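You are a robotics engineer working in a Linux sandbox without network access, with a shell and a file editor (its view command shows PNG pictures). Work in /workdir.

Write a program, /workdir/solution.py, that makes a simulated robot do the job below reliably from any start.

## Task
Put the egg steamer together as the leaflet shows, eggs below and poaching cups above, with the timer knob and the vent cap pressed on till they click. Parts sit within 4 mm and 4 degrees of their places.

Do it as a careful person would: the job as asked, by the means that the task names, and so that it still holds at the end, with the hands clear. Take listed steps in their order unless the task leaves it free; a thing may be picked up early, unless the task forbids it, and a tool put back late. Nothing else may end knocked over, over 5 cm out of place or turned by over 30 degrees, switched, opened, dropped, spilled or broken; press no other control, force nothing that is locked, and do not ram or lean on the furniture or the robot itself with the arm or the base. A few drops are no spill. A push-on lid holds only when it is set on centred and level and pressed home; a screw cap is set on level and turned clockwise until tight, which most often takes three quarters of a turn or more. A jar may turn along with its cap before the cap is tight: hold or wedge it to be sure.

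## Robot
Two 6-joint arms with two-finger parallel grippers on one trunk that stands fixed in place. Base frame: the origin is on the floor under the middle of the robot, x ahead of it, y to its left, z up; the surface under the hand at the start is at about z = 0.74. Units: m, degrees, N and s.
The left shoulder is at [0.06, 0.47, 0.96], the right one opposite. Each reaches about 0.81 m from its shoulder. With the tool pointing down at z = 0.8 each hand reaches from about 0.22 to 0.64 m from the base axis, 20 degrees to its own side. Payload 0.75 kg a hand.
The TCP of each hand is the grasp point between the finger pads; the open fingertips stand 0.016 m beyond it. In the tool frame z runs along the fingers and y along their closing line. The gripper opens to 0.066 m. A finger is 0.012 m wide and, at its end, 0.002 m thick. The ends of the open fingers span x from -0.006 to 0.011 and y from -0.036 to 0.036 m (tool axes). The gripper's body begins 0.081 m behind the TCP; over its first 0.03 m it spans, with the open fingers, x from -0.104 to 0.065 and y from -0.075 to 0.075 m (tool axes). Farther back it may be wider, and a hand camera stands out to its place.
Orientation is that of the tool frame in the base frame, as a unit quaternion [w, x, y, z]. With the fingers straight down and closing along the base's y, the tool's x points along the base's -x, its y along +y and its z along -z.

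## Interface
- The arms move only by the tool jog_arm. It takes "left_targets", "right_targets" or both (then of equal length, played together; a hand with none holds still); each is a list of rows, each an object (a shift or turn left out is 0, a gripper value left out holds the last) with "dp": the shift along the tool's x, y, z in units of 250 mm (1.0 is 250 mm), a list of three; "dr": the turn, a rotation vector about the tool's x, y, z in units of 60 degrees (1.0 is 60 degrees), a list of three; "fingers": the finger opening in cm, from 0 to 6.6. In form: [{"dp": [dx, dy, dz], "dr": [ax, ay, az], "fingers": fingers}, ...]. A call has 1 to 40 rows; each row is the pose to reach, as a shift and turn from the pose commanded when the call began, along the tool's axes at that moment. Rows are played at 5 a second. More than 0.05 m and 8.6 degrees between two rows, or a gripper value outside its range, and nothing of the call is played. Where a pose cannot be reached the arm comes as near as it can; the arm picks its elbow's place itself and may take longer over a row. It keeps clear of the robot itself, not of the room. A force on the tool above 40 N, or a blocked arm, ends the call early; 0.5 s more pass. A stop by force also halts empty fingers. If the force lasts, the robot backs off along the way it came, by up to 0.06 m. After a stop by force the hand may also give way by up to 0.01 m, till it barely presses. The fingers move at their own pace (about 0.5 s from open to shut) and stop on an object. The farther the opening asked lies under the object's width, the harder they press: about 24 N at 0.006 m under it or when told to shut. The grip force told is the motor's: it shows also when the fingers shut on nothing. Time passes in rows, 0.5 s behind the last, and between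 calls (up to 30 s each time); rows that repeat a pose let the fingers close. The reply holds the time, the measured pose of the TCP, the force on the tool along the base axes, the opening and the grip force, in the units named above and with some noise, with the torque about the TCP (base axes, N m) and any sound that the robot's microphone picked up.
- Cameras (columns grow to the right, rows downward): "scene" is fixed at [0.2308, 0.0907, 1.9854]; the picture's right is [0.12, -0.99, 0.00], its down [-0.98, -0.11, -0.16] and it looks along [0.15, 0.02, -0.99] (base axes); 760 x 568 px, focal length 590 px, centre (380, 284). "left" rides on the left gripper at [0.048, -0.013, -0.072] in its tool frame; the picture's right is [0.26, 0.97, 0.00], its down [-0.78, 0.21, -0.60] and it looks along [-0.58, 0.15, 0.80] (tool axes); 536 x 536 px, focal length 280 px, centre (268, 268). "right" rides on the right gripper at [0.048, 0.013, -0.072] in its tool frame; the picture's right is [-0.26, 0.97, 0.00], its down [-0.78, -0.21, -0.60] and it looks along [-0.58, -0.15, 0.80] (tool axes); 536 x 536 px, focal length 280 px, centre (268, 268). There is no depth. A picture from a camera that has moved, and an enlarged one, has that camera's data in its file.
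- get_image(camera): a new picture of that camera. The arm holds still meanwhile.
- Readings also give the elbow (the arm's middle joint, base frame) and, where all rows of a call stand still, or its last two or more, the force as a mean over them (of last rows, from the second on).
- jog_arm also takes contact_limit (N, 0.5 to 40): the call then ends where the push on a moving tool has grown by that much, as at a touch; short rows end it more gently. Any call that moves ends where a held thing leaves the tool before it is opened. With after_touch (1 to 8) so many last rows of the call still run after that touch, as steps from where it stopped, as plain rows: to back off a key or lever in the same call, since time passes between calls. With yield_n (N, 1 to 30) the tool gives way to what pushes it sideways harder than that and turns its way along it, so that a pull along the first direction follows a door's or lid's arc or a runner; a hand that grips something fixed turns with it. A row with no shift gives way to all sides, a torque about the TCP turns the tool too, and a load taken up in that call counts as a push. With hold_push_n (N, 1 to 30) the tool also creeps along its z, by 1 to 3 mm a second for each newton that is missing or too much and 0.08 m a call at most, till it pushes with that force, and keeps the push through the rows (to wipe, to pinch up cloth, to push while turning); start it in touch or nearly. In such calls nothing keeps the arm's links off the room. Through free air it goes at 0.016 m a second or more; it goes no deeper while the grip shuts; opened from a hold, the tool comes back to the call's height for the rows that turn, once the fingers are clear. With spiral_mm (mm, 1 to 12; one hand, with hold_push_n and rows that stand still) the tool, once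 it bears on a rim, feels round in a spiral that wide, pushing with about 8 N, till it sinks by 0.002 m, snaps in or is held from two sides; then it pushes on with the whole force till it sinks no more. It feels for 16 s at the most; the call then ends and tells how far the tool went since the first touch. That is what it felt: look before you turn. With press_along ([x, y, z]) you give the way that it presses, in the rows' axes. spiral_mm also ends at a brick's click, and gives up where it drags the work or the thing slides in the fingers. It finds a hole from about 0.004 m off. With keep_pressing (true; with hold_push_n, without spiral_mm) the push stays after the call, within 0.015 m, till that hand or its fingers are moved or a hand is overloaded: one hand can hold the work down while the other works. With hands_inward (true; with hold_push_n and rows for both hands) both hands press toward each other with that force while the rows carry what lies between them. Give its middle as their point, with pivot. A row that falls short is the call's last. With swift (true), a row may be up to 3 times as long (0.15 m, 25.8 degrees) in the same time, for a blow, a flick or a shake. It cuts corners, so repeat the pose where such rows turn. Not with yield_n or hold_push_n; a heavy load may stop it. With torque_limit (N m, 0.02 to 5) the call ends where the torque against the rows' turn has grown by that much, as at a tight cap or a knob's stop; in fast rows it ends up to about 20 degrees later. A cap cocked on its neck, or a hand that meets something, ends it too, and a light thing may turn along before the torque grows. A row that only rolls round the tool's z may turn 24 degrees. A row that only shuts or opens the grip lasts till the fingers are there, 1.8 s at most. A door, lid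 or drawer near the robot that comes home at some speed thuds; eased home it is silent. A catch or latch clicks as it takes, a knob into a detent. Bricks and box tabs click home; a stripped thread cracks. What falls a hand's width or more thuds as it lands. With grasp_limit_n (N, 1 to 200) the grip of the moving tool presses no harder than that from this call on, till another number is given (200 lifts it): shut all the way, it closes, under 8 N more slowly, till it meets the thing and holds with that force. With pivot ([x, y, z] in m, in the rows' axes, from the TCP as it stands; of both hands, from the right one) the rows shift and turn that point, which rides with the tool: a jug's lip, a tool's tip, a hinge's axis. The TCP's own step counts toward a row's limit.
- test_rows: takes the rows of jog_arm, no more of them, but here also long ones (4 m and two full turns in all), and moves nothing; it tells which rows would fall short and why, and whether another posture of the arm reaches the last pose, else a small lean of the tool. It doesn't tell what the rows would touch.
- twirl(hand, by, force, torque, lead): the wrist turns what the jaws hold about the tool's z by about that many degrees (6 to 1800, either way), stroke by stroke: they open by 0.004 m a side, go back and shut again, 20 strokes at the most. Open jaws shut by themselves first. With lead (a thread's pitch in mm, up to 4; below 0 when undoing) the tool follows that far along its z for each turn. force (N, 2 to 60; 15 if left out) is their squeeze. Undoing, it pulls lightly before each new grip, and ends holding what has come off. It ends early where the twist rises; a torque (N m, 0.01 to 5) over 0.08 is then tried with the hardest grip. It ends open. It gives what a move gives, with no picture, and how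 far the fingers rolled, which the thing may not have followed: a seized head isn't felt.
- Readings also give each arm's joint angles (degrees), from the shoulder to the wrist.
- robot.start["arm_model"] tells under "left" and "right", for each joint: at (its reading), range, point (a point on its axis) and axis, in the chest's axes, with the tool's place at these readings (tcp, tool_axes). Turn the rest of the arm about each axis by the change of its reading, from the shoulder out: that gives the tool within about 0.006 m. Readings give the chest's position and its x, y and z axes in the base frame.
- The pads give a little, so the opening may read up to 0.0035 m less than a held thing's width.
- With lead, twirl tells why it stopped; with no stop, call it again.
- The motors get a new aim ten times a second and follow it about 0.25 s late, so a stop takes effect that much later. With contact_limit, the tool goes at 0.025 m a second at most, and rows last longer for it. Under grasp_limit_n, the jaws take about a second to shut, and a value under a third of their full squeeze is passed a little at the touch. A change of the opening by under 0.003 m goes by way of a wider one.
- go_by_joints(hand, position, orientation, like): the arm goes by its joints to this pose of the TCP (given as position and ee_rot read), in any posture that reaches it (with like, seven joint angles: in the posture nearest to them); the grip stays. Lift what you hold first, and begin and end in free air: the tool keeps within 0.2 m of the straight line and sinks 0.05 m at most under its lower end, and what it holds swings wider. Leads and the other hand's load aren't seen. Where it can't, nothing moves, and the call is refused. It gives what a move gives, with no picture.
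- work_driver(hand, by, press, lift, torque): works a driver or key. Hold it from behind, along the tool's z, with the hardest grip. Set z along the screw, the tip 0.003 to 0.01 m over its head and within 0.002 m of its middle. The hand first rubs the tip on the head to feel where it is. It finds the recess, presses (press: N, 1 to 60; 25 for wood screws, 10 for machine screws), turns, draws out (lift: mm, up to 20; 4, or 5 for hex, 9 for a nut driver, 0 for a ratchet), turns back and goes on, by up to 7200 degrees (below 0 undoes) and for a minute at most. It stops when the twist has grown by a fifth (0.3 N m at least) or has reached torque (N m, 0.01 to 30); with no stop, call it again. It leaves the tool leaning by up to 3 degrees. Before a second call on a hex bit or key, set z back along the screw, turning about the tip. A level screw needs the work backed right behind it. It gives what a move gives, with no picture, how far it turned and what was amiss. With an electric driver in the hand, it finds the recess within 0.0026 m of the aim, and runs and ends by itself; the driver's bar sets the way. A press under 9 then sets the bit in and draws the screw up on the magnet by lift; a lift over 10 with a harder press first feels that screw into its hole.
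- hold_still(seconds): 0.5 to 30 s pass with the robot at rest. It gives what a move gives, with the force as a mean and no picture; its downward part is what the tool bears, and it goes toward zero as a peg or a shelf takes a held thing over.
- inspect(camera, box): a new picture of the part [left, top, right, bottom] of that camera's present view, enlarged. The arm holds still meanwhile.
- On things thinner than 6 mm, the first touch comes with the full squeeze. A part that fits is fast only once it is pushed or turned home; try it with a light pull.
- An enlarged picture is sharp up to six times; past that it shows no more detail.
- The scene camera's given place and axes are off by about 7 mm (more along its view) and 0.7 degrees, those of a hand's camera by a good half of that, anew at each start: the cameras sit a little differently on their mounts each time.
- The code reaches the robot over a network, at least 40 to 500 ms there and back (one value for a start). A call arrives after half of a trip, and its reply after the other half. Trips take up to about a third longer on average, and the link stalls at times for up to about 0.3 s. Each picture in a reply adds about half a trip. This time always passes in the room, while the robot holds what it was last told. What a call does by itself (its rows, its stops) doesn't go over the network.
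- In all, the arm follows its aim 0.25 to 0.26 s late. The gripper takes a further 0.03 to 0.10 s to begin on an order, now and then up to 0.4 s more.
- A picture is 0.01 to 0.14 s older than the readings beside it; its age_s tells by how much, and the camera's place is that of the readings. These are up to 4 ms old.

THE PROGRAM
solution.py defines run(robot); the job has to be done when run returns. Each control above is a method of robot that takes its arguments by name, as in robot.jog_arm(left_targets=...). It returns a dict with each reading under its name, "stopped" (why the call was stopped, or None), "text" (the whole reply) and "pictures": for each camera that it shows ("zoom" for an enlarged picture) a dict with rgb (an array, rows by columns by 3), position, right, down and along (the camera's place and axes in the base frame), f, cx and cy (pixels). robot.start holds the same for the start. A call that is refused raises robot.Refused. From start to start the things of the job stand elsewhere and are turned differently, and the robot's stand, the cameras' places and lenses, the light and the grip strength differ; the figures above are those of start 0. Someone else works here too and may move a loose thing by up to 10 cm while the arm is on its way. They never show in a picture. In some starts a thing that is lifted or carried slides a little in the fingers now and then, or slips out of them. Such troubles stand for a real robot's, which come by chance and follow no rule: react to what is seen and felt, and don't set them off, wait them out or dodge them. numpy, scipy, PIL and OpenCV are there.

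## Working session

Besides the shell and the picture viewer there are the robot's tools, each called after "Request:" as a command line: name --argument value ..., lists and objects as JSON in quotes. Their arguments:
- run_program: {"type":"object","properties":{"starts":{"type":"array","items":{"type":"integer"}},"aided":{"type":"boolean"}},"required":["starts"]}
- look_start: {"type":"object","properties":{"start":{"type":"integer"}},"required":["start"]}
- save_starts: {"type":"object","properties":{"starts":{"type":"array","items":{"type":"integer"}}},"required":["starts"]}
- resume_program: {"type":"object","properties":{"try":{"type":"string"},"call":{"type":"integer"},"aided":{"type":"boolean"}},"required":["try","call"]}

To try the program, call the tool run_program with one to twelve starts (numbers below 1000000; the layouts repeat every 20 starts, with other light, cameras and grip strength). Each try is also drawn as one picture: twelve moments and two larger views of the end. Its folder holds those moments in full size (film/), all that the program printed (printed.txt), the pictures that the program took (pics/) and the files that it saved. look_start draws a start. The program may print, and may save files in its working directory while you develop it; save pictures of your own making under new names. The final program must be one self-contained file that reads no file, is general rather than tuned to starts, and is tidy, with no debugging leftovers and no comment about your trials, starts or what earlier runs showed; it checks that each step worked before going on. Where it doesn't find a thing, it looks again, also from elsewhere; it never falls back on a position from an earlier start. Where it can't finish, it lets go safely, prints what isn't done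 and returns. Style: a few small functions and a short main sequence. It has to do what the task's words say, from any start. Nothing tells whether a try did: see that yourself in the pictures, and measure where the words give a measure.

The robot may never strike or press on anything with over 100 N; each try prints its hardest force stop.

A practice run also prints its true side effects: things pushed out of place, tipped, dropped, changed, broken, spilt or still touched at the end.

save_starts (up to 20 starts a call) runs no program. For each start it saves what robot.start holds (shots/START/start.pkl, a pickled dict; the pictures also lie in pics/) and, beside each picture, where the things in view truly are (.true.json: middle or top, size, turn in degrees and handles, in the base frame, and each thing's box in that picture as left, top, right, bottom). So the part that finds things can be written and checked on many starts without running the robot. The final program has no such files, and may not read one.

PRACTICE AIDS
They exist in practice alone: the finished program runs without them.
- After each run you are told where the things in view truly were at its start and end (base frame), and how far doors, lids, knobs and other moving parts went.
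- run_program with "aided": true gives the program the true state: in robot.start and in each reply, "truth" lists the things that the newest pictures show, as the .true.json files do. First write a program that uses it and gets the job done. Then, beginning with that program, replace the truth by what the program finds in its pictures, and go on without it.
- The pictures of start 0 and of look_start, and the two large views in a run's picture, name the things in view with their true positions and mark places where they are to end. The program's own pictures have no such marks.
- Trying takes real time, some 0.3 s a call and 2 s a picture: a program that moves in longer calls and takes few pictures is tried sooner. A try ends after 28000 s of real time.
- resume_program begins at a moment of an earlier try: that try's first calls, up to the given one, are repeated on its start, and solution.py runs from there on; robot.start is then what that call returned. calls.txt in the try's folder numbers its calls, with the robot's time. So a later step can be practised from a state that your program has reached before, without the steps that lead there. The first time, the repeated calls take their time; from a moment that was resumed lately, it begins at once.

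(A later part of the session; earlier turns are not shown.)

```bash
cd /workdir; cat dev/d_vision.py dev/e_arm.py
```

```text
# ---------------------------------------------------------------- fitting shapes to pictures

class View:
    """A picture with its camera. blockers are (shape, pose) pairs that may stand in the way."""

    def __init__(self, picture):
        left, _, right = np.linalg.svd(np.c_[picture["right"], picture["down"], picture["along"]])
        self.told = shift(1000 * np.array(picture["position"]))
        self.told[:3, :3] = left @ right
        self.pose = self.told
        self.focal = picture["f"]
        self.centre = np.array([picture["cx"], picture["cy"]]) - 0.5
        self.rgb = cv2.GaussianBlur(np.float32(picture["rgb"]), (0, 0), 0.8) + 8
        self.size = np.array(self.rgb.shape[1::-1])
        self.camera, self.blockers = None, []
        self.slack = np.eye(3) * 1e-4  # covariance of the camera's place

    def project(self, points):
        local = apply(inv(self.pose), points)
        return self.centre + self.focal * local[..., :2] / np.maximum(local[..., 2:], 1)

    def ray(self, pixel):
        return self.pose[:3, :3] @ np.r_[(pixel - self.centre) / self.focal, 1]

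    def on_level(self, pixel, z):
        ray = self.ray(pixel)
        return self.pose[:3, 3] + ray * (z - self.pose[2, 3]) / ray[2]

    def scale(self, point):
        """Pixels per mm at a point."""
        return self.focal / max(apply(inv(self.pose), point)[2], 20)

    def holds(self, pixels, border=3):
        return ((pixels > border) & (pixels < self.size - 1 - border)).all(-1)

    def colours(self, pixels):
        pixels = np.float32(pixels)
        return cv2.remap(self.rgb, pixels[..., 0], pixels[..., 1], cv2.INTER_LINEAR,
                         borderMode=cv2.BORDER_REPLICATE)

    def visible(self, shape, pose, others=(), rough=False):
        """The edge rows of a shape that neither it nor the blockers nor these other things hide."""
        eye = apply(inv(pose), self.pose[:3, 3])
        rows = shape.outline(eye, rough)
        rows = rows[self.holds(self.project(apply(pose, rows[:, :3])))]
        rows = rows[~shape.hides(rows[:, :3], eye)]
        for other, place in self.blockers + [(thing.shape, thing.pose) for thing in others]:
            into = inv(place) @ pose
            start, end = apply(into, [shape.centre, eye]) - other.centre
            share = np.clip(start @ (start - end) / norm(start - end) ** 2, 0, 1)
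            if not other.clear and norm(start + share * (end - start)) < shape.radius + other.radius:
                rows = rows[~other.hides(apply(into, rows[:, :3]), apply(into, eye), 1.0)]
        return rows

    def normals(self, rows, pose):
        """Pixels and outward picture normals of edge rows."""
        points = apply(pose, rows[:, :3])
        pixels = self.project(points)
        tangents = unit(self.project(points + 0.05 * rows[:, 3:6] @ pose[:3, :3].T) - pixels)
        outward = self.project(points + 0.05 * rows[:, 6:9] @ pose[:3, :3].T) - pixels
        normals = tangents[:, ::-1] * [1, -1]
        return pixels, normals * np.where((normals * outward).sum(1) < 0, -1, 1)[:, None]

    def match(self, rows, pose, reach):
        """For each edge row: its normal, the offset of the likeliest edge, and that edge's weight."""
        pixels, normals = self.normals(rows, pose)
        stride = max(reach / 10, 1)
        steps = stride * np.arange(-min(reach, 10) - 3, min(reach, 10) + 4)
        probes = pixels[:, None] + normals[:, None] * steps[:, None]
        aside = normals[:, None, ::-1] * [1, -1]
        profile = sum(self.colours(probes + k * aside) for k in (-1.7, 0, 1.7)) / 3
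        root, log = 10 * np.sqrt(profile), np.log(profile)
        slope = norm(root[:, 3:-1] - root[:, 1:-3], axis=2) / np.sqrt(stride)
        strength = edge_strength(slope, log[:, :-4] - log[:, 4:], rows[:, None, 9:12])
        before, here, after = slope[:, :-2], slope[:, 1:-1], slope[:, 2:]
        strength = np.where((here > before) & (here >= after), strength[:, 1:-1], 0)
        offsets = steps[3:-3] + 0.5 * stride * (before - after) / np.minimum(before - 2 * here + after, -1e-6)
        best = np.arange(len(rows)), (strength * np.exp(-(steps[3:-3] / reach) ** 2)).argmax(1)
        return normals, np.clip(offsets[best], -reach - 1, reach + 1), strength[best]

    def jacobian(self, points, normals, pivot):
        """Motion along the normals for a shift and a turn (about pivot) of the points."""
        local = apply(inv(self.pose), points)
        pull = np.c_[normals, -(normals * local[:, :2]).sum(1) / local[:, 2]] * self.focal / local[:, 2:]
        pull = pull @ self.pose[:3, :3].T
        return np.c_[pull, np.radians(np.cross(points - pivot, pull))]


def edge_strength(slope, step, cue):
    agrees = np.where(np.any(cue, axis=-1), np.clip((step * cue).sum(-1), 0, 1), 1)
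    return agrees * slope ** 2 / (slope ** 2 + 16)


def moved(pose, twist, pivot):
    return shift(pivot + twist[:3]) @ turn(twist[3:]) @ shift(-pivot) @ pose


class Fit:
    """Fits a part's edges to views. spread is the prior's sigma: shift along and turn about x, y, z."""

    def __init__(self, kind, pose, views, spread, others=()):
        self.kind, self.shape, self.views, self.others = kind, SHAPES[kind], views, others
        self.pose = self.prior = pose
        self.spread = np.array(spread, float)
        self.rough = False
        self.drifts = np.zeros((len(views), 3))
        self.scores = np.zeros(len(views))
        self.counts = np.zeros(len(views))
        self.drift_weights = np.zeros((len(views), 3, 3))

    @property
    def middle(self):
        return apply(self.pose, [0, 0, MIDDLE[self.kind]])

    @property
    def score(self):
        return np.average(self.scores, weights=self.counts + 1e-6)

    def departure(self):
        before = apply(self.prior, [0, 0, MIDDLE[self.kind]])
        return np.r_[self.middle - before, to_twist(self.pose @ inv(self.prior))[3:]]

    def step(self, outlines, reach):
        """One Gauss-Newton step for the pose and for each view's drift."""
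        sights = [0.004 * (self.middle - view.pose[:3, 3]) for view in self.views]
        normal = block_diag(np.diag(1 / self.spread ** 2),
                            *[np.linalg.inv(view.slack + np.outer(s, s)) for view, s in zip(self.views, sights)])
        pull = -normal @ np.r_[self.departure(), self.drifts.ravel()]
        normal[6:, 6:] *= (reach / 2) ** 3 if len(self.views) > 1 else 1e6
        for i, (view, rows) in enumerate(zip(self.views, outlines)):
            slots = np.r_[0:6, 6 + 3 * i:9 + 3 * i]
            self.counts[i], self.scores[i] = len(rows), 0
            if len(rows) >= 8:
                pose = shift(self.drifts[i]) @ self.pose
                normals, offsets, strength = view.match(rows, pose, reach)
                noise = np.hypot(0.5, 0.1 * view.scale(self.middle))
                self.scores[i] = np.sum(strength * np.exp(-0.5 * (offsets / max(noise, 0.2 * reach)) ** 2)) / (len(rows) + 10)
                weights = strength / (1 + (offsets / max(0.7 * reach - 0.6, 1.5 * noise)) ** 2) ** 2 / noise ** 2
                rates = view.jacobian(apply(pose, rows[:, :3]), normals, self.middle)
                rates = np.c_[rates, rates[:, :3]]
                normal[np.ix_(slots, slots)] += rates.T @ (rates * weights[:, None])
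                pull[slots] += rates.T @ (weights * offsets)
            self.drift_weights[i] = normal[np.ix_(slots[6:], slots[6:])]
        normal[:6, :6] += 0.004 * np.eye(6)
        if self.rough or self.kind not in SYMMETRY:
            normal[3:6, 3:6] += 1e4 * np.outer(self.pose[:3, 2], self.pose[:3, 2])
        change = np.linalg.solve(normal, pull)
        self.pose = moved(self.pose, change[:6], self.middle)
        self.drifts += change[6:].reshape(-1, 3)

    def refine(self, *reaches):
        for reach in reaches:
            outlines = [view.visible(self.shape, self.pose, self.others, self.rough) for view in self.views]
            self.step(outlines, reach)
            self.step(outlines, reach)
        return self

    def branch(self, pose, rough=None):
        other = Fit(self.kind, self.prior, self.views, self.spread, self.others)
        other.pose, other.drifts = pose, self.drifts.copy()
        other.rough = self.rough if rough is None else rough
        return other

    def slides(self, radius, count):
        """The likeliest shifts across the first view, within radius: (score, pose) pairs."""
        view = self.views[0]
        rows = view.visible(self.shape, self.pose, self.others, self.rough)
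        if len(rows) < 8:
            return [(0, self.pose)]
        rows = rows[::len(rows) // 110 + 1]
        pixels, normals = view.normals(rows, self.pose)
        pitch = max(1.5, radius * view.scale(self.middle) / 16)
        axis = pitch * np.arange(-16, 17)
        axis = axis[np.abs(axis) < radius * view.scale(self.middle) + pitch]
        grid = np.stack(np.meshgrid(axis, axis), -1).reshape(-1, 1, 2)
        inner, outer = (view.colours(pixels + grid + s * (0.5 * pitch + 0.7) * normals) for s in (-1, 1))
        slope = 10 * norm(np.sqrt(inner) - np.sqrt(outer), axis=2)
        votes = edge_strength(slope, np.log(inner / outer), rows[:, 9:12]).mean(1).reshape(len(axis), -1)
        votes = np.where(votes >= cv2.dilate(votes, np.ones((3, 3))), votes, 0).ravel()
        centre, found = view.project(self.middle), []
        for best in np.argsort(-votes)[:count]:
            offset = (view.ray(centre + grid[best, 0]) - view.ray(centre)) * view.focal / view.scale(self.middle)
            ray, weights = unit(view.ray(centre + grid[best, 0])), 1 / self.spread[:3] ** 2
            offset -= ray * ((weights * ray) @ offset) / ((weights * ray) @ ray)
            found.append((votes[best], shift(offset) @ self.pose))
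        return found

    def search(self, radius, count=3):
        """The best fit within radius of the present pose."""
        reach = int(np.clip(0.3 * radius * self.views[0].scale(self.middle), 4, 12))
        poses = [self.pose] + [pose for _, pose in self.slides(radius, count)]
        return best_of([self.branch(pose).refine(reach, reach // 2 + 1, 2) for pose in poses]).refine(3, 2)

    def shake(self, *jolts):
        """Leaves a false optimum, if this is one, by trying these turns about the part's own axes."""
        best, pivot = self, UP * MIDDLE[self.kind]
        for _ in range(3):
            tried = best_of([best.branch(best.pose @ moved(np.eye(4), np.r_[0, 0, 0, jolt] * sign, pivot)).refine(12, 6, 4, 2)
                             for jolt in jolts for sign in (-1, 1)])
            if tried.score < best.score + 0.01:
                break
            best = tried
        return best


def best_of(fits):
    return max(fits, key=lambda fit: fit.score)


# ---------------------------------------------------------------- the arms

UPPER_ARM, FOREARM, HAND = np.array([60.0, 0, 300]), 300.0, 199.7
JOINT_AXES = (2, 1, 1, 2, 1, 2)
LINK_WEIGHTS = ((1, 7.7, (20, 0, 240)), (2, 3.1, (0, 0, 105)), (3, 4.0, (0, 0, -49)), (4, 1.1, (0, 0, 47)),
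                (5, 6.9, (-10, 0, -105)))
GIVE = np.array([0.3, 0.17, 0.107, 0.5, 0.5, 0.5])  # degrees per N m
FRICTION = np.array([0.26, 0.17, 0.5, 0.18, 0.15, 0.33])  # degrees of command that do not move a joint
LOAD_FRICTION = np.array([0, 0.073, 0, 0, 0, 0])
OPEN = 66.0
# Sigmas of an arm's errors: joint zeros, pose of its foot, pose of its camera, bending under weight.
ERROR_SPREAD = np.array([2, 1, 1, 3, 3, 3, 12, 12, 3, 0.2, 0.2, 0.01, 4, 4, 4, 0.5, 0.5, 0.5, 0.03, 0.05, 0.3, 0.3])


class Setback(Exception):
    """A step did not go as planned."""


class Arm:
    """One arm: its kinematics, its calibration, and moves that make up for sag and friction."""

    def __init__(self, robot, side):
        self.robot, self.side = robot, side
        model = robot.start["arm_model"][side]
        self.foot = shift(1000 * (np.array(robot.start["chest position"]) + model["point"][1]))
        self.outward = np.sign(self.foot[1, 3])
        self.signs = np.array([-self.outward, 1, 1, -self.outward, 1, -self.outward])
        self.errors = np.zeros(len(ERROR_SPREAD))
        self.command = None
        self.load = self.grasp = self.other = None
        self.clicks = 0
        self.read(robot.start)
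        self.mount = inv(self.links(self.joints)[-1]) @ View(robot.start["pictures"][side]).told

    def links(self, q):
        steps = (self.foot @ rot_z(q[0]), rot_y(q[1]), shift(UPPER_ARM) @ rot_y(q[2]),
                 shift(0, 0, FOREARM) @ rot_z(q[3]), rot_y(q[4]), rot_z(q[5]) @ shift(0, 0, HAND))
        return list(itertools.accumulate(steps, np.matmul))

    def rates(self, q, point=(0, 0, 0)):
        """Shift and turn of a point of the hand for one degree of each joint."""
        links = np.array(self.links(q))
        axes = links[np.arange(6), :3, JOINT_AXES]
        return np.c_[np.radians(np.cross(axes, apply(links[-1], point) - links[:, :3, 3])), axes].T

    def weight_torques(self, q):
        links = np.array(self.links(q))
        axes = links[np.arange(6), :3, JOINT_AXES]
        torques = np.zeros(6)
        for link, weight, centre in LINK_WEIGHTS:
            lever = apply(links[link], centre) - links[:, :3, 3]
            torques[:link + 1] += weight * (lever[:, 0] * axes[:, 1] - lever[:, 1] * axes[:, 0])[:link + 1] / 1000
        return torques

    def deviation(self, q, errors):
        return errors[:6] + np.r_[0, errors[18:], 0] * self.weight_torques(q)

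    def stand(self, errors):
        return self.foot @ from_twist(errors[6:12])

    def tool(self, q=None, errors=None):
        """The true pose of the tool at these joint readings."""
        q, errors = self.joints if q is None else q, self.errors if errors is None else errors
        return self.stand(errors) @ inv(self.foot) @ self.links(q + self.deviation(q, errors))[-1]

    def lens(self, errors=None):
        """The camera's pose in the tool frame."""
        return self.mount @ from_twist((self.errors if errors is None else errors)[12:18])

    def postures(self, poses):
        """Joint readings for many tool poses, bending aside; the elbow is NaN out of reach."""
        poses = inv(self.stand(self.errors)) @ poses
        wrist = poses[..., :3, 3] - HAND * poses[..., :3, 2]
        out, upper, crook = np.hypot(wrist[..., 0], wrist[..., 1]), norm(UPPER_ARM), np.arctan2(*UPPER_ARM[::2])
        cosine = (out ** 2 + wrist[..., 2] ** 2 - upper ** 2 - FOREARM ** 2) / (2 * upper * FOREARM)
        bend = np.arccos(np.clip(cosine, -1, 1))
        lean = np.arctan2(out, wrist[..., 2]) - np.arctan2(FOREARM * np.sin(bend), upper + FOREARM * np.cos(bend))
        waist, pitch = np.arctan2(wrist[..., 1], wrist[..., 0]), lean + bend
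        ahead, left = polar(1, np.degrees(waist)), polar(1, np.degrees(waist) + 90)
        sine, cos = np.sin(pitch)[..., None], np.cos(pitch)[..., None]
        hand = np.stack([ahead * cos - UP * sine, left, ahead * sine + UP * cos], -2) @ poses[..., :3, :3]
        return np.degrees(np.stack([
            waist, lean - crook, np.where(cosine > 1, np.nan, bend + crook),
            np.arctan2(hand[..., 1, 2], hand[..., 0, 2]), np.arccos(np.clip(hand[..., 2, 2], -1, 1)),
            np.arctan2(hand[..., 2, 1], -hand[..., 2, 0])], -1)) - self.errors[:6]

    def posture(self, pose):
        q = self.postures(pose)
        if not within_limits(q, 0):
            raise Setback("a pose is out of reach")
        return q + self.errors[:6] - self.deviation(q, self.errors)

    def read(self, reply):
        """Takes a reply's readings; the pose sharpens the rounded joint angles."""
        q = np.delete(reply[self.side + "_joint angles"], 2) * self.signs
        told = shift(1000 * np.array(reply[self.side + "_position"]))
        told[:3, :3] = Rotation.from_quat(np.roll(reply[self.side + "_ee_rot"], -1)).as_matrix()
        own = self.links(q)[-1]
        weights = np.repeat([0.25, 0.75], 3)
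        miss = weights * np.r_[(told - own)[:3, 3], to_twist(told @ inv(own))[3:]]
        rates = weights[:, None] * self.rates(q)
        self.joints = q + np.linalg.solve(rates.T @ rates + np.eye(6), rates.T @ miss)
        self.opening = 1000 * reply[self.side + "_gripper_width"]
        self.reply = reply

    def call(self, control, **arguments):
        try:
            reply = control(**arguments)
        except self.robot.Refused as refusal:
            raise Setback(str(refusal)) from refusal
        self.read(reply)
        self.other.read(reply)
        self.clicks += "click" in reply["text"]
        if self.load:
            self.load.pose = self.tool() @ self.grasp
        if reply["stopped"]:
            self.command = None
            raise Setback(reply["stopped"])

    def go_by_joints(self, q):
        """A move through free air that also makes the commanded pose known."""
        pose = self.links(q + self.lead(q, 0))[-1]
        self.call(self.robot.go_by_joints, hand=self.side, position=(pose[:3, 3] / 1000).tolist(),
                  orientation=np.roll(Rotation.from_matrix(pose[:3, :3]).as_quat(), 1).tolist(),
                  like=np.insert(q * self.signs, 2, 0).tolist())
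        self.command = pose

    def commanded(self):
        """The commanded pose; after a stop it can only be guessed."""
        return self.links(self.joints + self.lead(self.joints, 0))[-1] if self.command is None else self.command

    def send(self, poses, opening=None, **options):
        """Plays commanded poses as rows."""
        track = [self.commanded()]
        for pose in poses:
            count = int(span(track[-1], pose, 49, 8.5)) + 1
            track += [between(track[-1], pose, (k + 1) / count) for k in range(count)]
        for first in range(0, len(track) - 1, 40):
            twists = [to_twist(inv(track[first]) @ pose).round(6) for pose in track[first + 1:first + 41]]
            rows = [{"dp": (t[:3] / 250).tolist(), "dr": (t[3:] / 60).tolist()} for t in twists]
            if opening is not None:
                rows[0]["fingers"] = float(np.clip(opening, 0, OPEN)) / 10
            self.call(self.robot.jog_arm, **{self.side + "_targets": rows}, **options)
            self.command = None if self.command is None else track[first + len(rows)]

    def lead(self, q, way):
        """How far the command has to lie ahead of joints that move this way (-1, 0 or 1 each)."""
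        torques = self.weight_torques(q)
        return way * (FRICTION + LOAD_FRICTION * np.abs(torques)) - GIVE * torques

    def commands(self, path):
        """The commanded poses that take the joints through these postures."""
        poses, last, way = [], self.joints, np.zeros(6)
        for q in path:
            moving = np.abs(q - last) > 0.02
            way = np.where(moving, np.sign(q - last), way)
            last = np.where(moving, q, last)
            poses.append(self.links(q + self.lead(q, way))[-1])
        return poses

    def follow(self, path, opening=None):
        self.send(self.commands([*path, path[-1]]), opening)
        if np.abs(self.joints - path[-1]).max() > 4:
            self.command = None
            raise Setback("the arm did not get where it was sent")

    def sweep(self, start, end, pace=38):
        """Postures from one to another, easing in and out."""
        poses = [self.links(q)[-1] for q in np.linspace(start, end, 6)]
        count = int(1.57 * 5 * max(span(a, b, pace, 8.2) for a, b in zip(poses, poses[1:]))) + 1
        return [start + (end - start) * share for share in eased(count)]

    def straight(self, pose, pace=20):
        """Postures along a straight line, easing in and out."""
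        start = self.tool()
        count = int(1.5 * span(start, pose, pace, 6)) + 1
        return [self.posture(between(start, pose, share)) for share in eased(count)]

    def glide(self, pose, pace=20, opening=None):
        self.follow(self.straight(pose, pace), opening)

    def run_in(self, pose):
        """A way down to a pose that takes up each joint's slack: its first posture and its commands.

        The commands share one orientation, as pure shifts land the same way each time and turns do not.
        """
        goal = self.posture(pose)
        elbow = 1 if goal[2] > self.posture(shift(0, 0, 1) @ pose)[2] else -1
        way = np.array([1, 1, elbow, -1, -1, 1])
        back = self.rates(goal, (0, 0, -HAND))[:3] @ (way * [-0.25, 0.2 * elbow - 0.8, -0.8, 0, 0, 0])
        last = self.links(goal + self.lead(goal, way))[-1]
        return (self.posture(shift(back) @ pose) - way * [0, 0.1, 0.1, 0.7, 0.9, 0.7],
                [shift(back * share) @ last for share in (1, 0.5, 0.15, 0, 0)])

    def land(self, pose, point, tolerance, opening=None):
        """Comes down until a point of the hand is where it would be at this tool pose, ready to sink on."""
        fix = np.zeros(3)
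        for attempt in range(5):
            first, poses = self.run_in(pose)
            lead_up = self.commands(self.straight(self.tool(first), 12))
            self.send([shift(fix) @ each for each in lead_up + poses], opening)
            miss = apply(pose, point) - apply(self.tool(), point)
            if norm(miss * [1, 1, 0.3]) < tolerance * (1 + 0.25 * attempt):
                return
            fix += 0.9 * miss
            if norm(fix * [1, 1, 0.5]) > 7:
                break
        raise Setback("the hand does not settle")

    def push(self, offset, pace=4):
        """Shifts the command without turning it."""
        start = self.commanded()
        count = int(norm(offset) / pace) + 1
        self.send([shift(offset * min((k + 1) / count, 1)) @ start for k in range(count + 1)])

    def sink_to(self, pose):
        self.push(UP * (pose - self.tool())[2, 3])

    def give(self, force, point):
        """How far the command has to shift for a blocked point of the hand to push with this force."""
        rates = self.rates(self.joints, point)[:3]
        return rates @ (GIVE * np.degrees(rates.T @ force) / 1000)

    def grip(self, opening, **options):
        self.send([self.commanded()] * 2, opening, **options)

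    def bodies(self):
        """The arm's (shape, pose) pairs."""
        links = self.stand(self.errors) @ inv(self.foot) @ self.links(self.joints + self.errors[:6])
        return [(hand_shape(round(self.opening)), self.tool()), (LINK_SHAPE, links[2]),
                (LINK_SHAPE, links[1] @ swing(UP, UPPER_ARM))]


def span(a, b, length, angle):
    """The step between two poses in units of a length or an angle, whichever counts more."""
    step = to_twist(inv(a) @ b)
    return max(norm(step[:3]) / length, norm(step[3:]) / angle)


def within_limits(q, margin=1.0):
    low = np.array([-100, -60, 17, -150, 4, -173]) + margin * np.array([0, 0, 7, 50, 8, 8])
    high = np.array([100, 70.3, 162, 150, 124, 173]) - margin * np.array([0, 1.5, 8, 50, 8, 8])
    camera_clear = (q[..., 4] < 108 - 8 * margin) | (np.abs(q[..., 5]) < 130 - 8 * margin)
    return ((q > low) & (q < high)).all(-1) & camera_clear
```

```bash
cd /workdir; cat dev/f_room.py dev/g_sight.py dev/h_find.py dev/i_bench.py
```

```text
# ---------------------------------------------------------------- things, gaps and routes

PARK = np.array([38.0, 10, 98, -56, 109, 0])


class Thing:
    def __init__(self, kind, pose):
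        self.kind, self.shape, self.pose = kind, SHAPES[kind], pose
        self.seated = False
        self.glimpse = None  # its fit in the last picture of the whole table
        self.seatings = 0

    @property
    def middle(self):
        return apply(self.pose, [0, 0, MIDDLE[self.kind]])

    @property
    def skin(self):
        return apply(self.pose, self.shape.skin)


def without(things, *left_out):
    return [thing for thing in things if thing not in left_out]


def gaps(poses, points, things, far=20):
    """For each pose, the gaps from points that ride on it to each thing and, last, to the table."""
    poses = np.asarray(poses)
    cloud = points @ poses[:, :3, :3].swapaxes(1, 2) + poses[:, None, :3, 3]
    found = np.full((len(poses), len(things) + 1), far, float)
    found[:, -1] = np.minimum(cloud[..., 2].min(1) - TABLE, far)
    owners, cloud = np.repeat(np.arange(len(poses)), len(points)), cloud.reshape(-1, 3)
    x, y, z = cloud.T.copy()
    for k, thing in enumerate(things):
        skin = thing.skin
        low, high = skin.min(0) - far, skin.max(0) + far
        near = np.flatnonzero((z < high[2]) & (x > low[0]) & (x < high[0]) & (y > low[1]) & (y < high[1]))
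        if len(near):
            np.minimum.at(found[:, k], owners[near], thing.shape.distance(apply(inv(thing.pose), cloud[near])))
    return found


def raised(arm, q, height):
    """The posture with the tool lifted to at least this height, drawn in where the arm is too short."""
    pose = arm.tool(q)
    if height <= pose[2, 3]:
        return q
    pose = shift(0, 0, height - pose[2, 3]) @ pose
    inward = unit((arm.foot - pose)[:3, 3] * [1, 1, 0])
    choices = arm.postures(np.array([shift(inward * step) @ pose for step in range(0, 150, 3)]))
    return choices[np.argmax(choices[:, 2] > min(q[2], 30))]


def travel(arm, goal, things, opening=None):
    """Takes the hand and its load to a posture, no higher than it takes to clear everything."""
    points = hand_shape(max(round(arm.opening), opening or 0)).skin
    if arm.load:
        points = np.vstack([points, apply(arm.grasp, arm.load.shape.skin)])
    obstacles, routes = without(things, arm.load), []
    for height in TABLE + np.arange(60, 400, 30):
        corners = [arm.joints, raised(arm, arm.joints, height), raised(arm, goal, height), goal]
        if not within_limits(np.array(corners[1:]), -0.1).all():
            continue
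        up, across, down = (gaps([arm.tool(q) for q in subdivided(leg, [2, 2, 3, 6, 6, 10])], points, obstacles).min(1)
                            for leg in zip(corners, corners[1:]))
        routes.append((min(up.min() - min(up[0], 12) + 1.5, across.min() - 18, down.min() - min(down[-1], 12) + 1.5), corners))
        if routes[-1][0] > 0:
            break
    spare, corners = max(routes, key=lambda route: route[0], default=(-99, None))
    if spare < -9:
        raise Setback("there is no free way")
    path = [q for a, b in zip(corners, corners[1:]) if np.abs(a - b).max() > 0.5
            for q in arm.sweep(a, b, 30 if arm.load else 42)]
    arm.follow(path or [goal], opening)


def take_posture(arm, posture, things):
    """Takes a posture that is given for the left arm; the right arm mirrors it."""
    posture = posture * np.where([1, 0, 0, 1, 0, 1], arm.outward, 1)
    if np.abs(arm.joints - posture).max() > 3:
        travel(arm, posture, things)


# ---------------------------------------------------------------- the cameras

class Eyes:
    """Takes pictures and gives them the calibrated places of their cameras."""

    def __init__(self, robot, arms):
        self.robot, self.arms = robot, {arm.side: arm for arm in arms}
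        self.whole = {name: View(picture) for name, picture in robot.start["pictures"].items()}
        self.scene = self.whole["scene"].told

    def place(self, camera):
        return self.scene if camera == "scene" else self.arms[camera].tool() @ self.arms[camera].lens()

    def view(self, camera, points=None):
        """A new picture, enlarged to these points; None if they are out of sight."""
        whole, frame = self.whole[camera], None
        whole.pose = self.place(camera)
        if points is not None:
            pixels = whole.project(points)
            if whole.holds(pixels).mean() < 0.25:
                return None
            low, high = np.maximum(pixels.min(0), 0), np.minimum(pixels.max(0), whole.size)
            size = np.clip(high - low, whole.size.max() / 6, whole.size)
            corner = np.clip((low + high - size) / 2, 0, whole.size - size)
            frame = np.r_[corner, corner + size].round().astype(int).tolist() if (size < 0.85 * whole.size).any() else None
        reply = self.robot.inspect(camera=camera, box=frame) if frame else self.robot.get_image(camera=camera)
        view = View(reply["pictures"]["zoom" if frame else camera])
        view.camera, view.pose = camera, whole.pose
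        view.slack = np.eye(3) * (0.3 if camera == "scene" else 2)
        for side, arm in self.arms.items():
            view.blockers += [(fingers_shape(round(arm.opening)), arm.tool())] if side == camera else arm.bodies()
        return view


def ball(centre, radius):
    return centre + np.vstack([circle(radius * np.cos(a), 8, radius * np.sin(a)) for a in (-1, 0, 1)])


def base_misfits(arm, errors, sightings, base):
    """How far the base, as seen from each posture, lies from where it stands, in sigmas."""
    lens, misfits = arm.lens(errors), []
    centre = shift(35, 0, 50)
    for q, seen in sightings:
        expected = inv(arm.tool(q, errors) @ lens) @ base.pose @ centre
        sight = (seen @ centre)[:3, 3]
        miss = (sight - expected[:3, 3]) @ swing(UP, sight)[:3, :3]
        misfits += [miss / np.hypot(0.25, norm(sight) * np.array([0.0008, 0.0008, 0.002])),
                    to_twist(inv(expected) @ seen)[3:] / 0.12]
    return np.concatenate(misfits)


def slopes(function, x):
    value = function(x)
    return value, np.array([(function(x + 0.01 * step) - value) / 0.01 for step in np.eye(len(x))]).T


def solve_errors(arm, sightings, base):
    """Robust least squares for the arm's errors; returns each sighting's worst misfit."""
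    for _ in range(3):
        misfits, rates = slopes(lambda errors: base_misfits(arm, errors, sightings, base), arm.errors)
        weights = np.ones(len(misfits))
        for _ in range(5):
            step = np.linalg.solve(rates.T @ (rates * weights[:, None]) + np.diag(ERROR_SPREAD ** -2.0),
                                   -rates.T @ (weights * misfits) - arm.errors / ERROR_SPREAD ** 2)
            worst = np.abs(misfits + rates @ step).reshape(-1, 6).max(1)
            weights = np.repeat(1 / (1 + (worst / 3) ** 4), 6)
        arm.errors = arm.errors + step
        if np.abs(step).max() < 1:
            break
    return worst


def viewpoints(arm, base, things, count):
    """Postures as unlike as can be from which the hand's camera sees the base, in a short tour."""
    random, postures = np.random.default_rng(0), []
    marks = apply(base.pose, np.vstack([circle(91, 10, 65), [(162, 62, 34), (162, -62, 34)]]))
    ahead = heading(base.middle - arm.foot[:3, 3])
    while len(postures) < 12 * count:
        around, steep, distance, nod, aside, roll = random.uniform([-80, 10, 170, -24, -15, -150], [80, 55, 420, -8, 15, 150])
        camera = (shift(marks.mean(0)) @ rot_z(ahead + around) @ rot_y(180 - steep) @ shift(0, 0, -distance)
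                  @ rot_z(90 + roll * random.uniform()) @ turn([nod, aside, 0]))
        pose = camera @ inv(arm.mount)
        q, local = arm.postures(pose), apply(inv(camera), marks)
        if not within_limits(q) or q[2] < 32 or (np.abs(local[:, :2]) > 0.85 * local[:, 2:]).any():
            continue
        hand = apply(pose, hand_shape(OPEN).skin)
        if hand[:, 2].min() > max(thing.skin[:, 2].max() for thing in things if thing.kind != "leaflet") + 35:
            if hand[:, 0].max() < base.middle[0] + 70:
                postures.append(q)
    postures, scale = np.array(postures), np.array([12, 25, 35, 30, 25, 70])
    chosen = [np.argmin(norm((postures - postures.mean(0)) / scale, axis=1))]
    while len(chosen) < count:
        chosen.append(np.argmax(norm((postures[:, None] - postures[chosen]) / scale, axis=2).min(1)))
    tour = [chosen.pop(0)]
    while chosen:
        chosen.sort(key=lambda k: np.abs(postures[k] - postures[tour[-1]]).max())
        tour.append(chosen.pop(0))
    return postures[tour]


def sight_base(view, base, things, doubt):
    """The base's pose as a hand's camera sees it, or None. doubt is the pointing error to allow for."""
    eye = view.pose[:3, 3]
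    fit = Fit("base", base.pose, [view], [40, 40, 40, 8, 8, 8], without(things, base))
    fits = []
    for _, pose in [(0, base.pose)] + fit.slides(doubt / 57 * (norm(base.middle - eye) + 130), 5):
        turned = moved(base.pose, to_twist(swing(base.pose[:3, 3] - eye, pose[:3, 3] - eye)), eye)
        fits.append(fit.branch(turned).refine(*(14, 10)[:2 * (doubt > 2)], 7, 4, 2))
    fit = best_of(fits).search(6).shake((4, 0, 0), (0, 4, 0), (0, 0, 5))
    return inv(view.pose) @ fit.pose if fit.score > 0.4 else None


def calibrate(eyes, arm, base, things):
    """Finds the arm's joint and camera errors by looking at the base from many postures."""
    sightings, misfits = [], []
    for q in [*viewpoints(arm, base, things, 11), None]:
        if q is None:
            take_posture(arm, PARK, things)
        else:
            travel(arm, q, things)
        doubt = (9, 8, 5, 3, 2)[min(len(sightings), 4)]
        view = eyes.view(arm.side, np.vstack([base.skin[::5] + offset for offset in circle(8 + 9 * doubt, 4)]))
        seen = view and sight_base(view, base, things, doubt)
        if seen is not None:
            sightings.append((arm.joints, seen))
            misfits = solve_errors(arm, sightings, base)
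    if np.sum(np.less(misfits, 4)) < 8:
        raise Setback(f"the {arm.side} hand's camera does not see the base where it should")


# ---------------------------------------------------------------- finding the parts

# How each part shows from above: the least and greatest radius of its outline, the circle (radius, height
# over its middle) on which its colour is taken, and that colour against the wood as log R/G, log B/G, log sum.
LOOKS = {
    "base": ((86, 92), (87, 15), (-0.21, 0.23, 0.5)), "rack": ((73, 77), (25, -3), (-0.23, 0.32, -0.6)),
    "tier": ((88, 93), (74, 0), (-0.24, 0.26, 0.65)), "ring": ((80, 87), (84, 0), (-0.16, 0.23, -0.2)),
    "lid": ((82, 92), (62, -10), (-0.23, 0.3, 0.15)), "egg": ((20, 29), (14, 0), (0.13, -0.05, 0.05)),
    "cup": ((17, 27), (9, 0), (0.58, 0.24, -0.65)), "beaker": ((18, 32), (9, 15), (-0.55, 0.56, -0.5)),
    "cap": ((12, 17), (6, 0), (0.67, 0.23, -0.1)), "knob": ((15, 21), (9, 0), (-0.24, 0.35, -0.65)),
}
FURNITURE = {"leaflet": (1, 740), "tray": (1, 400), "board": (2, 490)}  # how many, and about how far ahead
LYING = {"egg": 95, "cup": 81, "beaker": 88, "cap": 90, "knob": 90}  # the tilt of a part on its side
LARGE = ("tier", "base", "rack", "lid", "ring")
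WORKTOP = np.stack(np.meshgrid(np.arange(200.0, 800, 2), np.arange(-720.0, 720, 2), [TABLE], indexing="ij"), -1)[:, :, 0]


def of_kind(things, *kinds):
    return [thing for thing in things if thing.kind in kinds]


def tints(colours):
    return np.log(np.stack([colours[..., 0] / colours[..., 1], colours[..., 2] / colours[..., 1], colours.sum(-1)], -1))


def attitudes(kind):
    """The ways in which a part may rest, as turns about its middle."""
    if kind in FURNITURE:
        return [rot_z(angle) for angle in range(-8, 9, 4)]
    leans = {"egg": (50, 95), "cup": (25, 85), "beaker": (89,), "cap": (30, 90), "knob": (25, 90)}.get(kind, ())
    return ([rot_z(angle) for angle in range(0, SYMMETRY.get(kind, 1), 9 if kind == "base" else 18)]
            + [turn(polar(lean, angle)) for lean in leans for angle in range(0, 360, 90 if lean < 60 else 60)])


def resting(kind, spot, attitude, things):
    """The pose of a part let down over this spot until it meets the table or a board, if these are near."""
    pose = shift(spot[0], spot[1], TABLE) @ attitude
    if kind in (*FURNITURE, "base"):
        return pose
    pose = pose @ shift(0, 0, -MIDDLE[kind])
    pose[2, 3] += TABLE - apply(pose, SHAPES[kind].skin)[:, 2].min()
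    poses = [shift(0, 0, z) @ pose for z in (0, BOARD, 12.5, 22)]
    pose = poses[np.argmax(gaps(poses, SHAPES[kind].skin, of_kind(things, *FURNITURE)).min(1) > -3)]
    above = spot[2] - apply(pose, UP * MIDDLE[kind])[2]
    return shift(0, 0, above * (above > 20)) @ pose


class Survey:
    """A camera's picture of the table, and the places in it where a part may be."""

    def __init__(self, view):
        self.view = view
        samples = WORKTOP[50:250:4, 135:585:4]
        self.wood = np.median(self.tints(samples)[view.holds(view.project(samples))], axis=0)

    def tints(self, points):
        return tints(self.view.colours(self.view.project(points)))

    def likeness(self, kind, middles):
        """How well the colour at these places suits the part, from 0 to 1."""
        _, (radius, z), tint = LOOKS[kind]
        seen = np.median(self.tints(np.array(middles)[:, None] + circle(radius, 16, z)), axis=1) - self.wood
        spread = np.array([0.06, 0.1, 0.45]) + np.array([0.4, 0.15, 0.9]) * abs(tint[0])
        return 1 / (1 + (((seen - tint) / spread) ** 2).sum(1) ** 2 / 6)

    def roundness(self, kind, plan):
        """For each point of a level plan, how much of an outline of the part's size runs round it."""
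        (least, greatest), _, _ = LOOKS[kind]
        picture = cv2.GaussianBlur(self.tints(plan) * np.float32([200, 100, 40]), (0, 0), 0.8)
        along_x, along_y = np.gradient(picture, axis=(0, 1))
        votes = np.zeros(plan.shape[:2], np.float32)
        for way in np.float32(circle(1, 24)[:12, :2]):
            slope = np.maximum(norm(way[0] * along_x + way[1] * along_y, axis=2)
                               - norm(way[1] * along_x - way[0] * along_y, axis=2), 0)
            for side in (-1, 1):
                steps = {tuple(np.int32(np.round(side * way * r / 2))) for r in range(least, greatest + 1)}
                best = np.max([np.roll(slope, step, (0, 1)) for step in steps], axis=0)
                votes += np.log(0.1 + best ** 2 / (best ** 2 + 10)) / 24
        return np.exp(2 * cv2.GaussianBlur(votes, (0, 0), 1)) * self.view.holds(self.view.project(plan))

    def spots(self, kind):
        """The places where the part may be, the likeliest first."""
        plan = WORKTOP + UP * (MIDDLE[kind] + 5)
        votes = self.roundness(kind, plan + UP * LOOKS[kind][1][1])
        peaks = (votes > 0) & (votes >= cv2.dilate(votes, np.ones((15, 15))))
        return plan[peaks][np.argsort(-votes[peaks] * self.likeness(kind, plan[peaks]))[:60]]

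    def candidates(self, kind, things):
        """The likeliest free spots on the table and then, for a small part, those on the large ones."""
        spots, large = self.spots(kind), of_kind(things, *LARGE)
        free = [spot for spot in spots if vacant(kind, spot, things)]
        yield from free[:2]
        if kind not in LARGE:
            perches = [self.perch(kind, spot, large) for spot in spots[:12] if not vacant(kind, spot, large)]
            yield from [spot for spot in perches if vacant(kind, spot, without(things, *large))][:3]
        yield from free[2:4]

    def perch(self, kind, spot, things):
        """Where the line of sight to a spot comes down on these things."""
        points = spot + np.arange(260, -1, -3)[:, None] * unit(self.view.pose[:3, 3] - spot)
        clear = gaps([shift(point) for point in points], circle(12, 6, -0.8 * MIDDLE[kind]), things).min(1) > 1
        return points[-1 if clear.all() else clear.argmin()]


def vacant(kind, spot, things):
    """Whether a part's middle can be at this spot for the known things."""
    for thing in things:
        apart = norm((spot - thing.middle)[:2])
        if kind == thing.kind and apart < SHAPES[kind].radius:
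            return False
        if kind in LOOKS and thing.kind in LOOKS and apart < 0.6 * LOOKS[kind][0][0] + LOOKS[thing.kind][0][0]:
            return False
    return True


def identify(kind, spot, views, things):
    """The best fit of a thing near a spot, whichever way it rests."""
    def starts(spot):
        spread = [30, 30, 0.1, 0.01, 0.01, 20] if kind in FURNITURE else [20, 20, 6, 20, 20, 20]
        return [Fit(kind, resting(kind, spot, attitude, things), views, spread, things) for attitude in attitudes(kind)]

    fits = starts(spot)
    if kind in FURNITURE:
        return best_of([fit.search(75) for fit in fits])
    if kind in LARGE:
        middle = fits[0].branch(fits[0].pose, rough=True).search(28).middle
        fits = sorted((fit.refine(20, 12, 6) for fit in starts(middle)), key=lambda fit: fit.score)
        return best_of([fit.refine(10, 5, 3, 2) for fit in fits[-3:]]).shake((6, 0, 0), (0, 6, 0))
    fits = sorted((fit.branch(fit.pose, rough=True).refine(36, 20, 10) for fit in fits), key=lambda fit: fit.score)
    best = best_of([fit.branch(fit.pose, rough=False).refine(20, 12, 6, 4, 2) for fit in fits[-3:]])
    if kind == "egg" or tilt(best.pose) > 60:
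        best = best.shake((180, 0, 0))
    return best.shake((15, 0, 0), (0, 15, 0)).refine(4, 2)


# ---------------------------------------------------------------- keeping track of the parts

KIT = {"tier": 1, "rack": 1, "lid": 1, "ring": 1, "beaker": 1, "cup": 4, "cap": 1, "knob": 1, "egg": 5}
LEAST_SCORE = {"base": 0.4, "tier": 0.45, "rack": 0.33, "lid": 0.28, "ring": 0.14, "beaker": 0.3, "cup": 0.27,
               "cap": 0.35, "knob": 0.35, "egg": 0.35}
LOOKOUTS = np.array([[waist, 15, 85, 0, 105, 0] for waist in (0, -45)], float)
NOWHERE = shift(0, 0, -1000)


class Bench:
    """The arms, the cameras, and what they know to be on the table."""

    def __init__(self, robot):
        self.arms = [Arm(robot, side) for side in ("left", "right")]
        self.arms[0].other, self.arms[1].other = self.arms[::-1]
        self.eyes = Eyes(robot, self.arms)
        self.base = Thing("base", NOWHERE)
        self.things = [Thing("trunk", np.eye(4)), Thing("clutter", np.eye(4)), self.base]
        self.tried = []  # tool poses that did not get the present part seated

    def park(self):
        for arm in sorted(self.arms, key=lambda arm: -arm.tool()[1, 3] * arm.outward):
            take_posture(arm, PARK, self.things)

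    def views(self, points, first="scene"):
        cameras = sorted(("scene", "left", "right"), key=lambda camera: camera != first)
        return [view for camera in cameras if (view := self.eyes.view(camera, points))]

    def surveys(self):
        """Looks at the table with the fixed camera and then with each hand from above."""
        yield Survey(self.eyes.view("scene"))
        for arm in self.arms:
            for posture in LOOKOUTS:
                take_posture(arm, posture, self.things)
                yield Survey(self.eyes.view(arm.side))
            self.park()
        yield Survey(self.eyes.view("scene"))

    def move(self, thing, pose):
        """Notes a new pose; the base takes the seated parts along."""
        if thing is self.base:
            for rider in self.things:
                rider.pose = pose @ inv(thing.pose) @ rider.pose if rider.seated else rider.pose
        thing.pose = pose

    def find_base(self):
        """Finds the base and levels the fixed camera on it; everything else is measured against the two."""
        for survey in self.surveys():
            for spot in survey.spots("base")[:4]:
                view = self.eyes.view("scene", ball(spot, 185))
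                fit = view and identify("base", spot, [view], [])
                if fit and fit.score > 0.55:
                    level = moved(np.eye(4), to_twist(swing(fit.pose[:3, 2], UP)), self.eyes.scene[:3, 3])
                    level = shift(0, 0, TABLE + 1 - (level @ fit.pose)[2, 3]) @ level
                    self.eyes.scene, self.base.pose = level @ self.eyes.scene, level @ fit.pose
                    return self.park()
        raise Setback("the base is not to be seen")

    def take_stock(self):
        """Places the furniture, and each part at its likeliest spot until it is looked at closely."""
        survey = Survey(self.eyes.view("scene"))
        self.things = without(self.things, *of_kind(self.things, "clutter"))
        for kind, (count, x) in FURNITURE.items():
            fits = [identify(kind, [x, y, TABLE], [survey.view], self.things) for y in range(-500, 501, 125)]
            for _ in range(count):
                self.things.append(Thing(kind, best_of(f for f in fits if vacant(kind, f.middle, self.things)).pose))
        for kind, count in KIT.items():
            spots = survey.spots(kind)
            for _ in range(count):
                poses = (resting(kind, spot, np.eye(4), self.things) for spot in spots if vacant(kind, spot, self.things))
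                self.things.append(Thing(kind, next(poses, NOWHERE)))

    def locate(self, thing, survey):
        """Looks closely for a part where it was, then where the survey suggests."""
        kind = thing.kind
        others = [other for other in without(self.things, thing) if not (other.seated and thing is self.base)]
        for spot in itertools.chain([] if thing.pose is NOWHERE else [thing.middle], survey.candidates(kind, others)):
            views = self.views(ball(spot, thing.shape.radius + 25), survey.view.camera)
            fit = views and identify(kind, spot, views, others)
            if (fit and fit.score > LEAST_SCORE[kind] and survey.likeness(kind, [fit.middle])[0] > 0.02
                    and vacant(kind, fit.middle, of_kind(others, kind))):
                return self.move(thing, fit.pose)
        self.move(thing, NOWHERE)

    def review(self, wanted):
        """With the arms parked, follows up whatever has moved; searches on while a wanted kind is missing."""
        loose = [thing for thing in of_kind(self.things, "base", *KIT) if not thing.seated]
        for survey in self.surveys():
            for thing in loose:
                if thing.pose is NOWHERE or self.has_moved(thing, survey.view):
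                    self.locate(thing, survey)
                thing.glimpse = self.glimpse(thing, survey.view) if survey.view.camera == "scene" else None
            loose = [thing for thing in loose if thing.pose is NOWHERE]
            if not of_kind(loose, "base", wanted):
                return self.park()
        raise Setback(f"the {loose[0].kind} is not to be seen")

    def glimpse(self, thing, view):
        fit = Fit(thing.kind, thing.pose, [view], [4, 4, 0.1, 0.1, 0.1, 1], without(self.things, thing)).refine(3, 2)
        return fit.score, fit.middle

    def has_moved(self, thing, view):
        if thing.glimpse is None:
            return True
        score, middle = self.glimpse(thing, view)
        return score < 0.7 * thing.glimpse[0] or norm(middle - thing.glimpse[1]) > 2.5

    def steamer_views(self, support, part, first="scene"):
        """Views of the steamer and a part over it, lined up on the base and on what will bear the part."""
        anchors = [self.base] + without([support], self.base)
        views = self.views(np.vstack([thing.skin[::3] + offset for thing in anchors + [part]
                                      for offset in circle(14, 4)]), first)
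        for anchor in anchors:
            fit = Fit(anchor.kind, anchor.pose, views, [2, 2, 0.05, 0.03, 0.03, 2], without(self.things, anchor))
            fit = best_of([fit.branch(fit.pose).refine(*reaches) for reaches in ((4, 3, 2), (16, 9, 5, 3, 2))])
            if fit.score < LEAST_SCORE[anchor.kind] * 0.7:
                raise Setback(f"the {anchor.kind} is not where it was")
            self.move(anchor, fit.pose)
            for view, drift, weights in zip(views, fit.drifts, fit.drift_weights):
                view.pose, view.slack = shift(-drift) @ view.pose, np.linalg.inv(weights) + 0.04 * np.eye(3)
        return views

    def refit(self, thing, views, spread=(4, 4, 4, 5, 5, 5)):
        """Measures a part that is about where it is thought to be; tells whether it was there."""
        fit = Fit(thing.kind, thing.pose, views, spread, without(self.things, thing))
        fit = best_of([fit.search(8), fit.branch(fit.pose).refine(24, 14, 8, 4, 2)]).shake((7, 0, 0), (0, 7, 0))
        if fit.score > LEAST_SCORE[thing.kind]:
            thing.pose = fit.pose
        return thing.pose is fit.pose

    def confirm(self, thing, arm):
        """Measures a part with the hand that is about to touch it."""
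        expected, view = thing.middle, self.eyes.view(arm.side, ball(thing.middle, thing.shape.radius + 20))
        if not (view and self.refit(thing, [view], (3, 3, 2, 0.5, 0.5, 0.5))) or norm(thing.middle - expected) > 8:
            thing.glimpse = None
            raise Setback(f"the {thing.kind} is not where it was")
```

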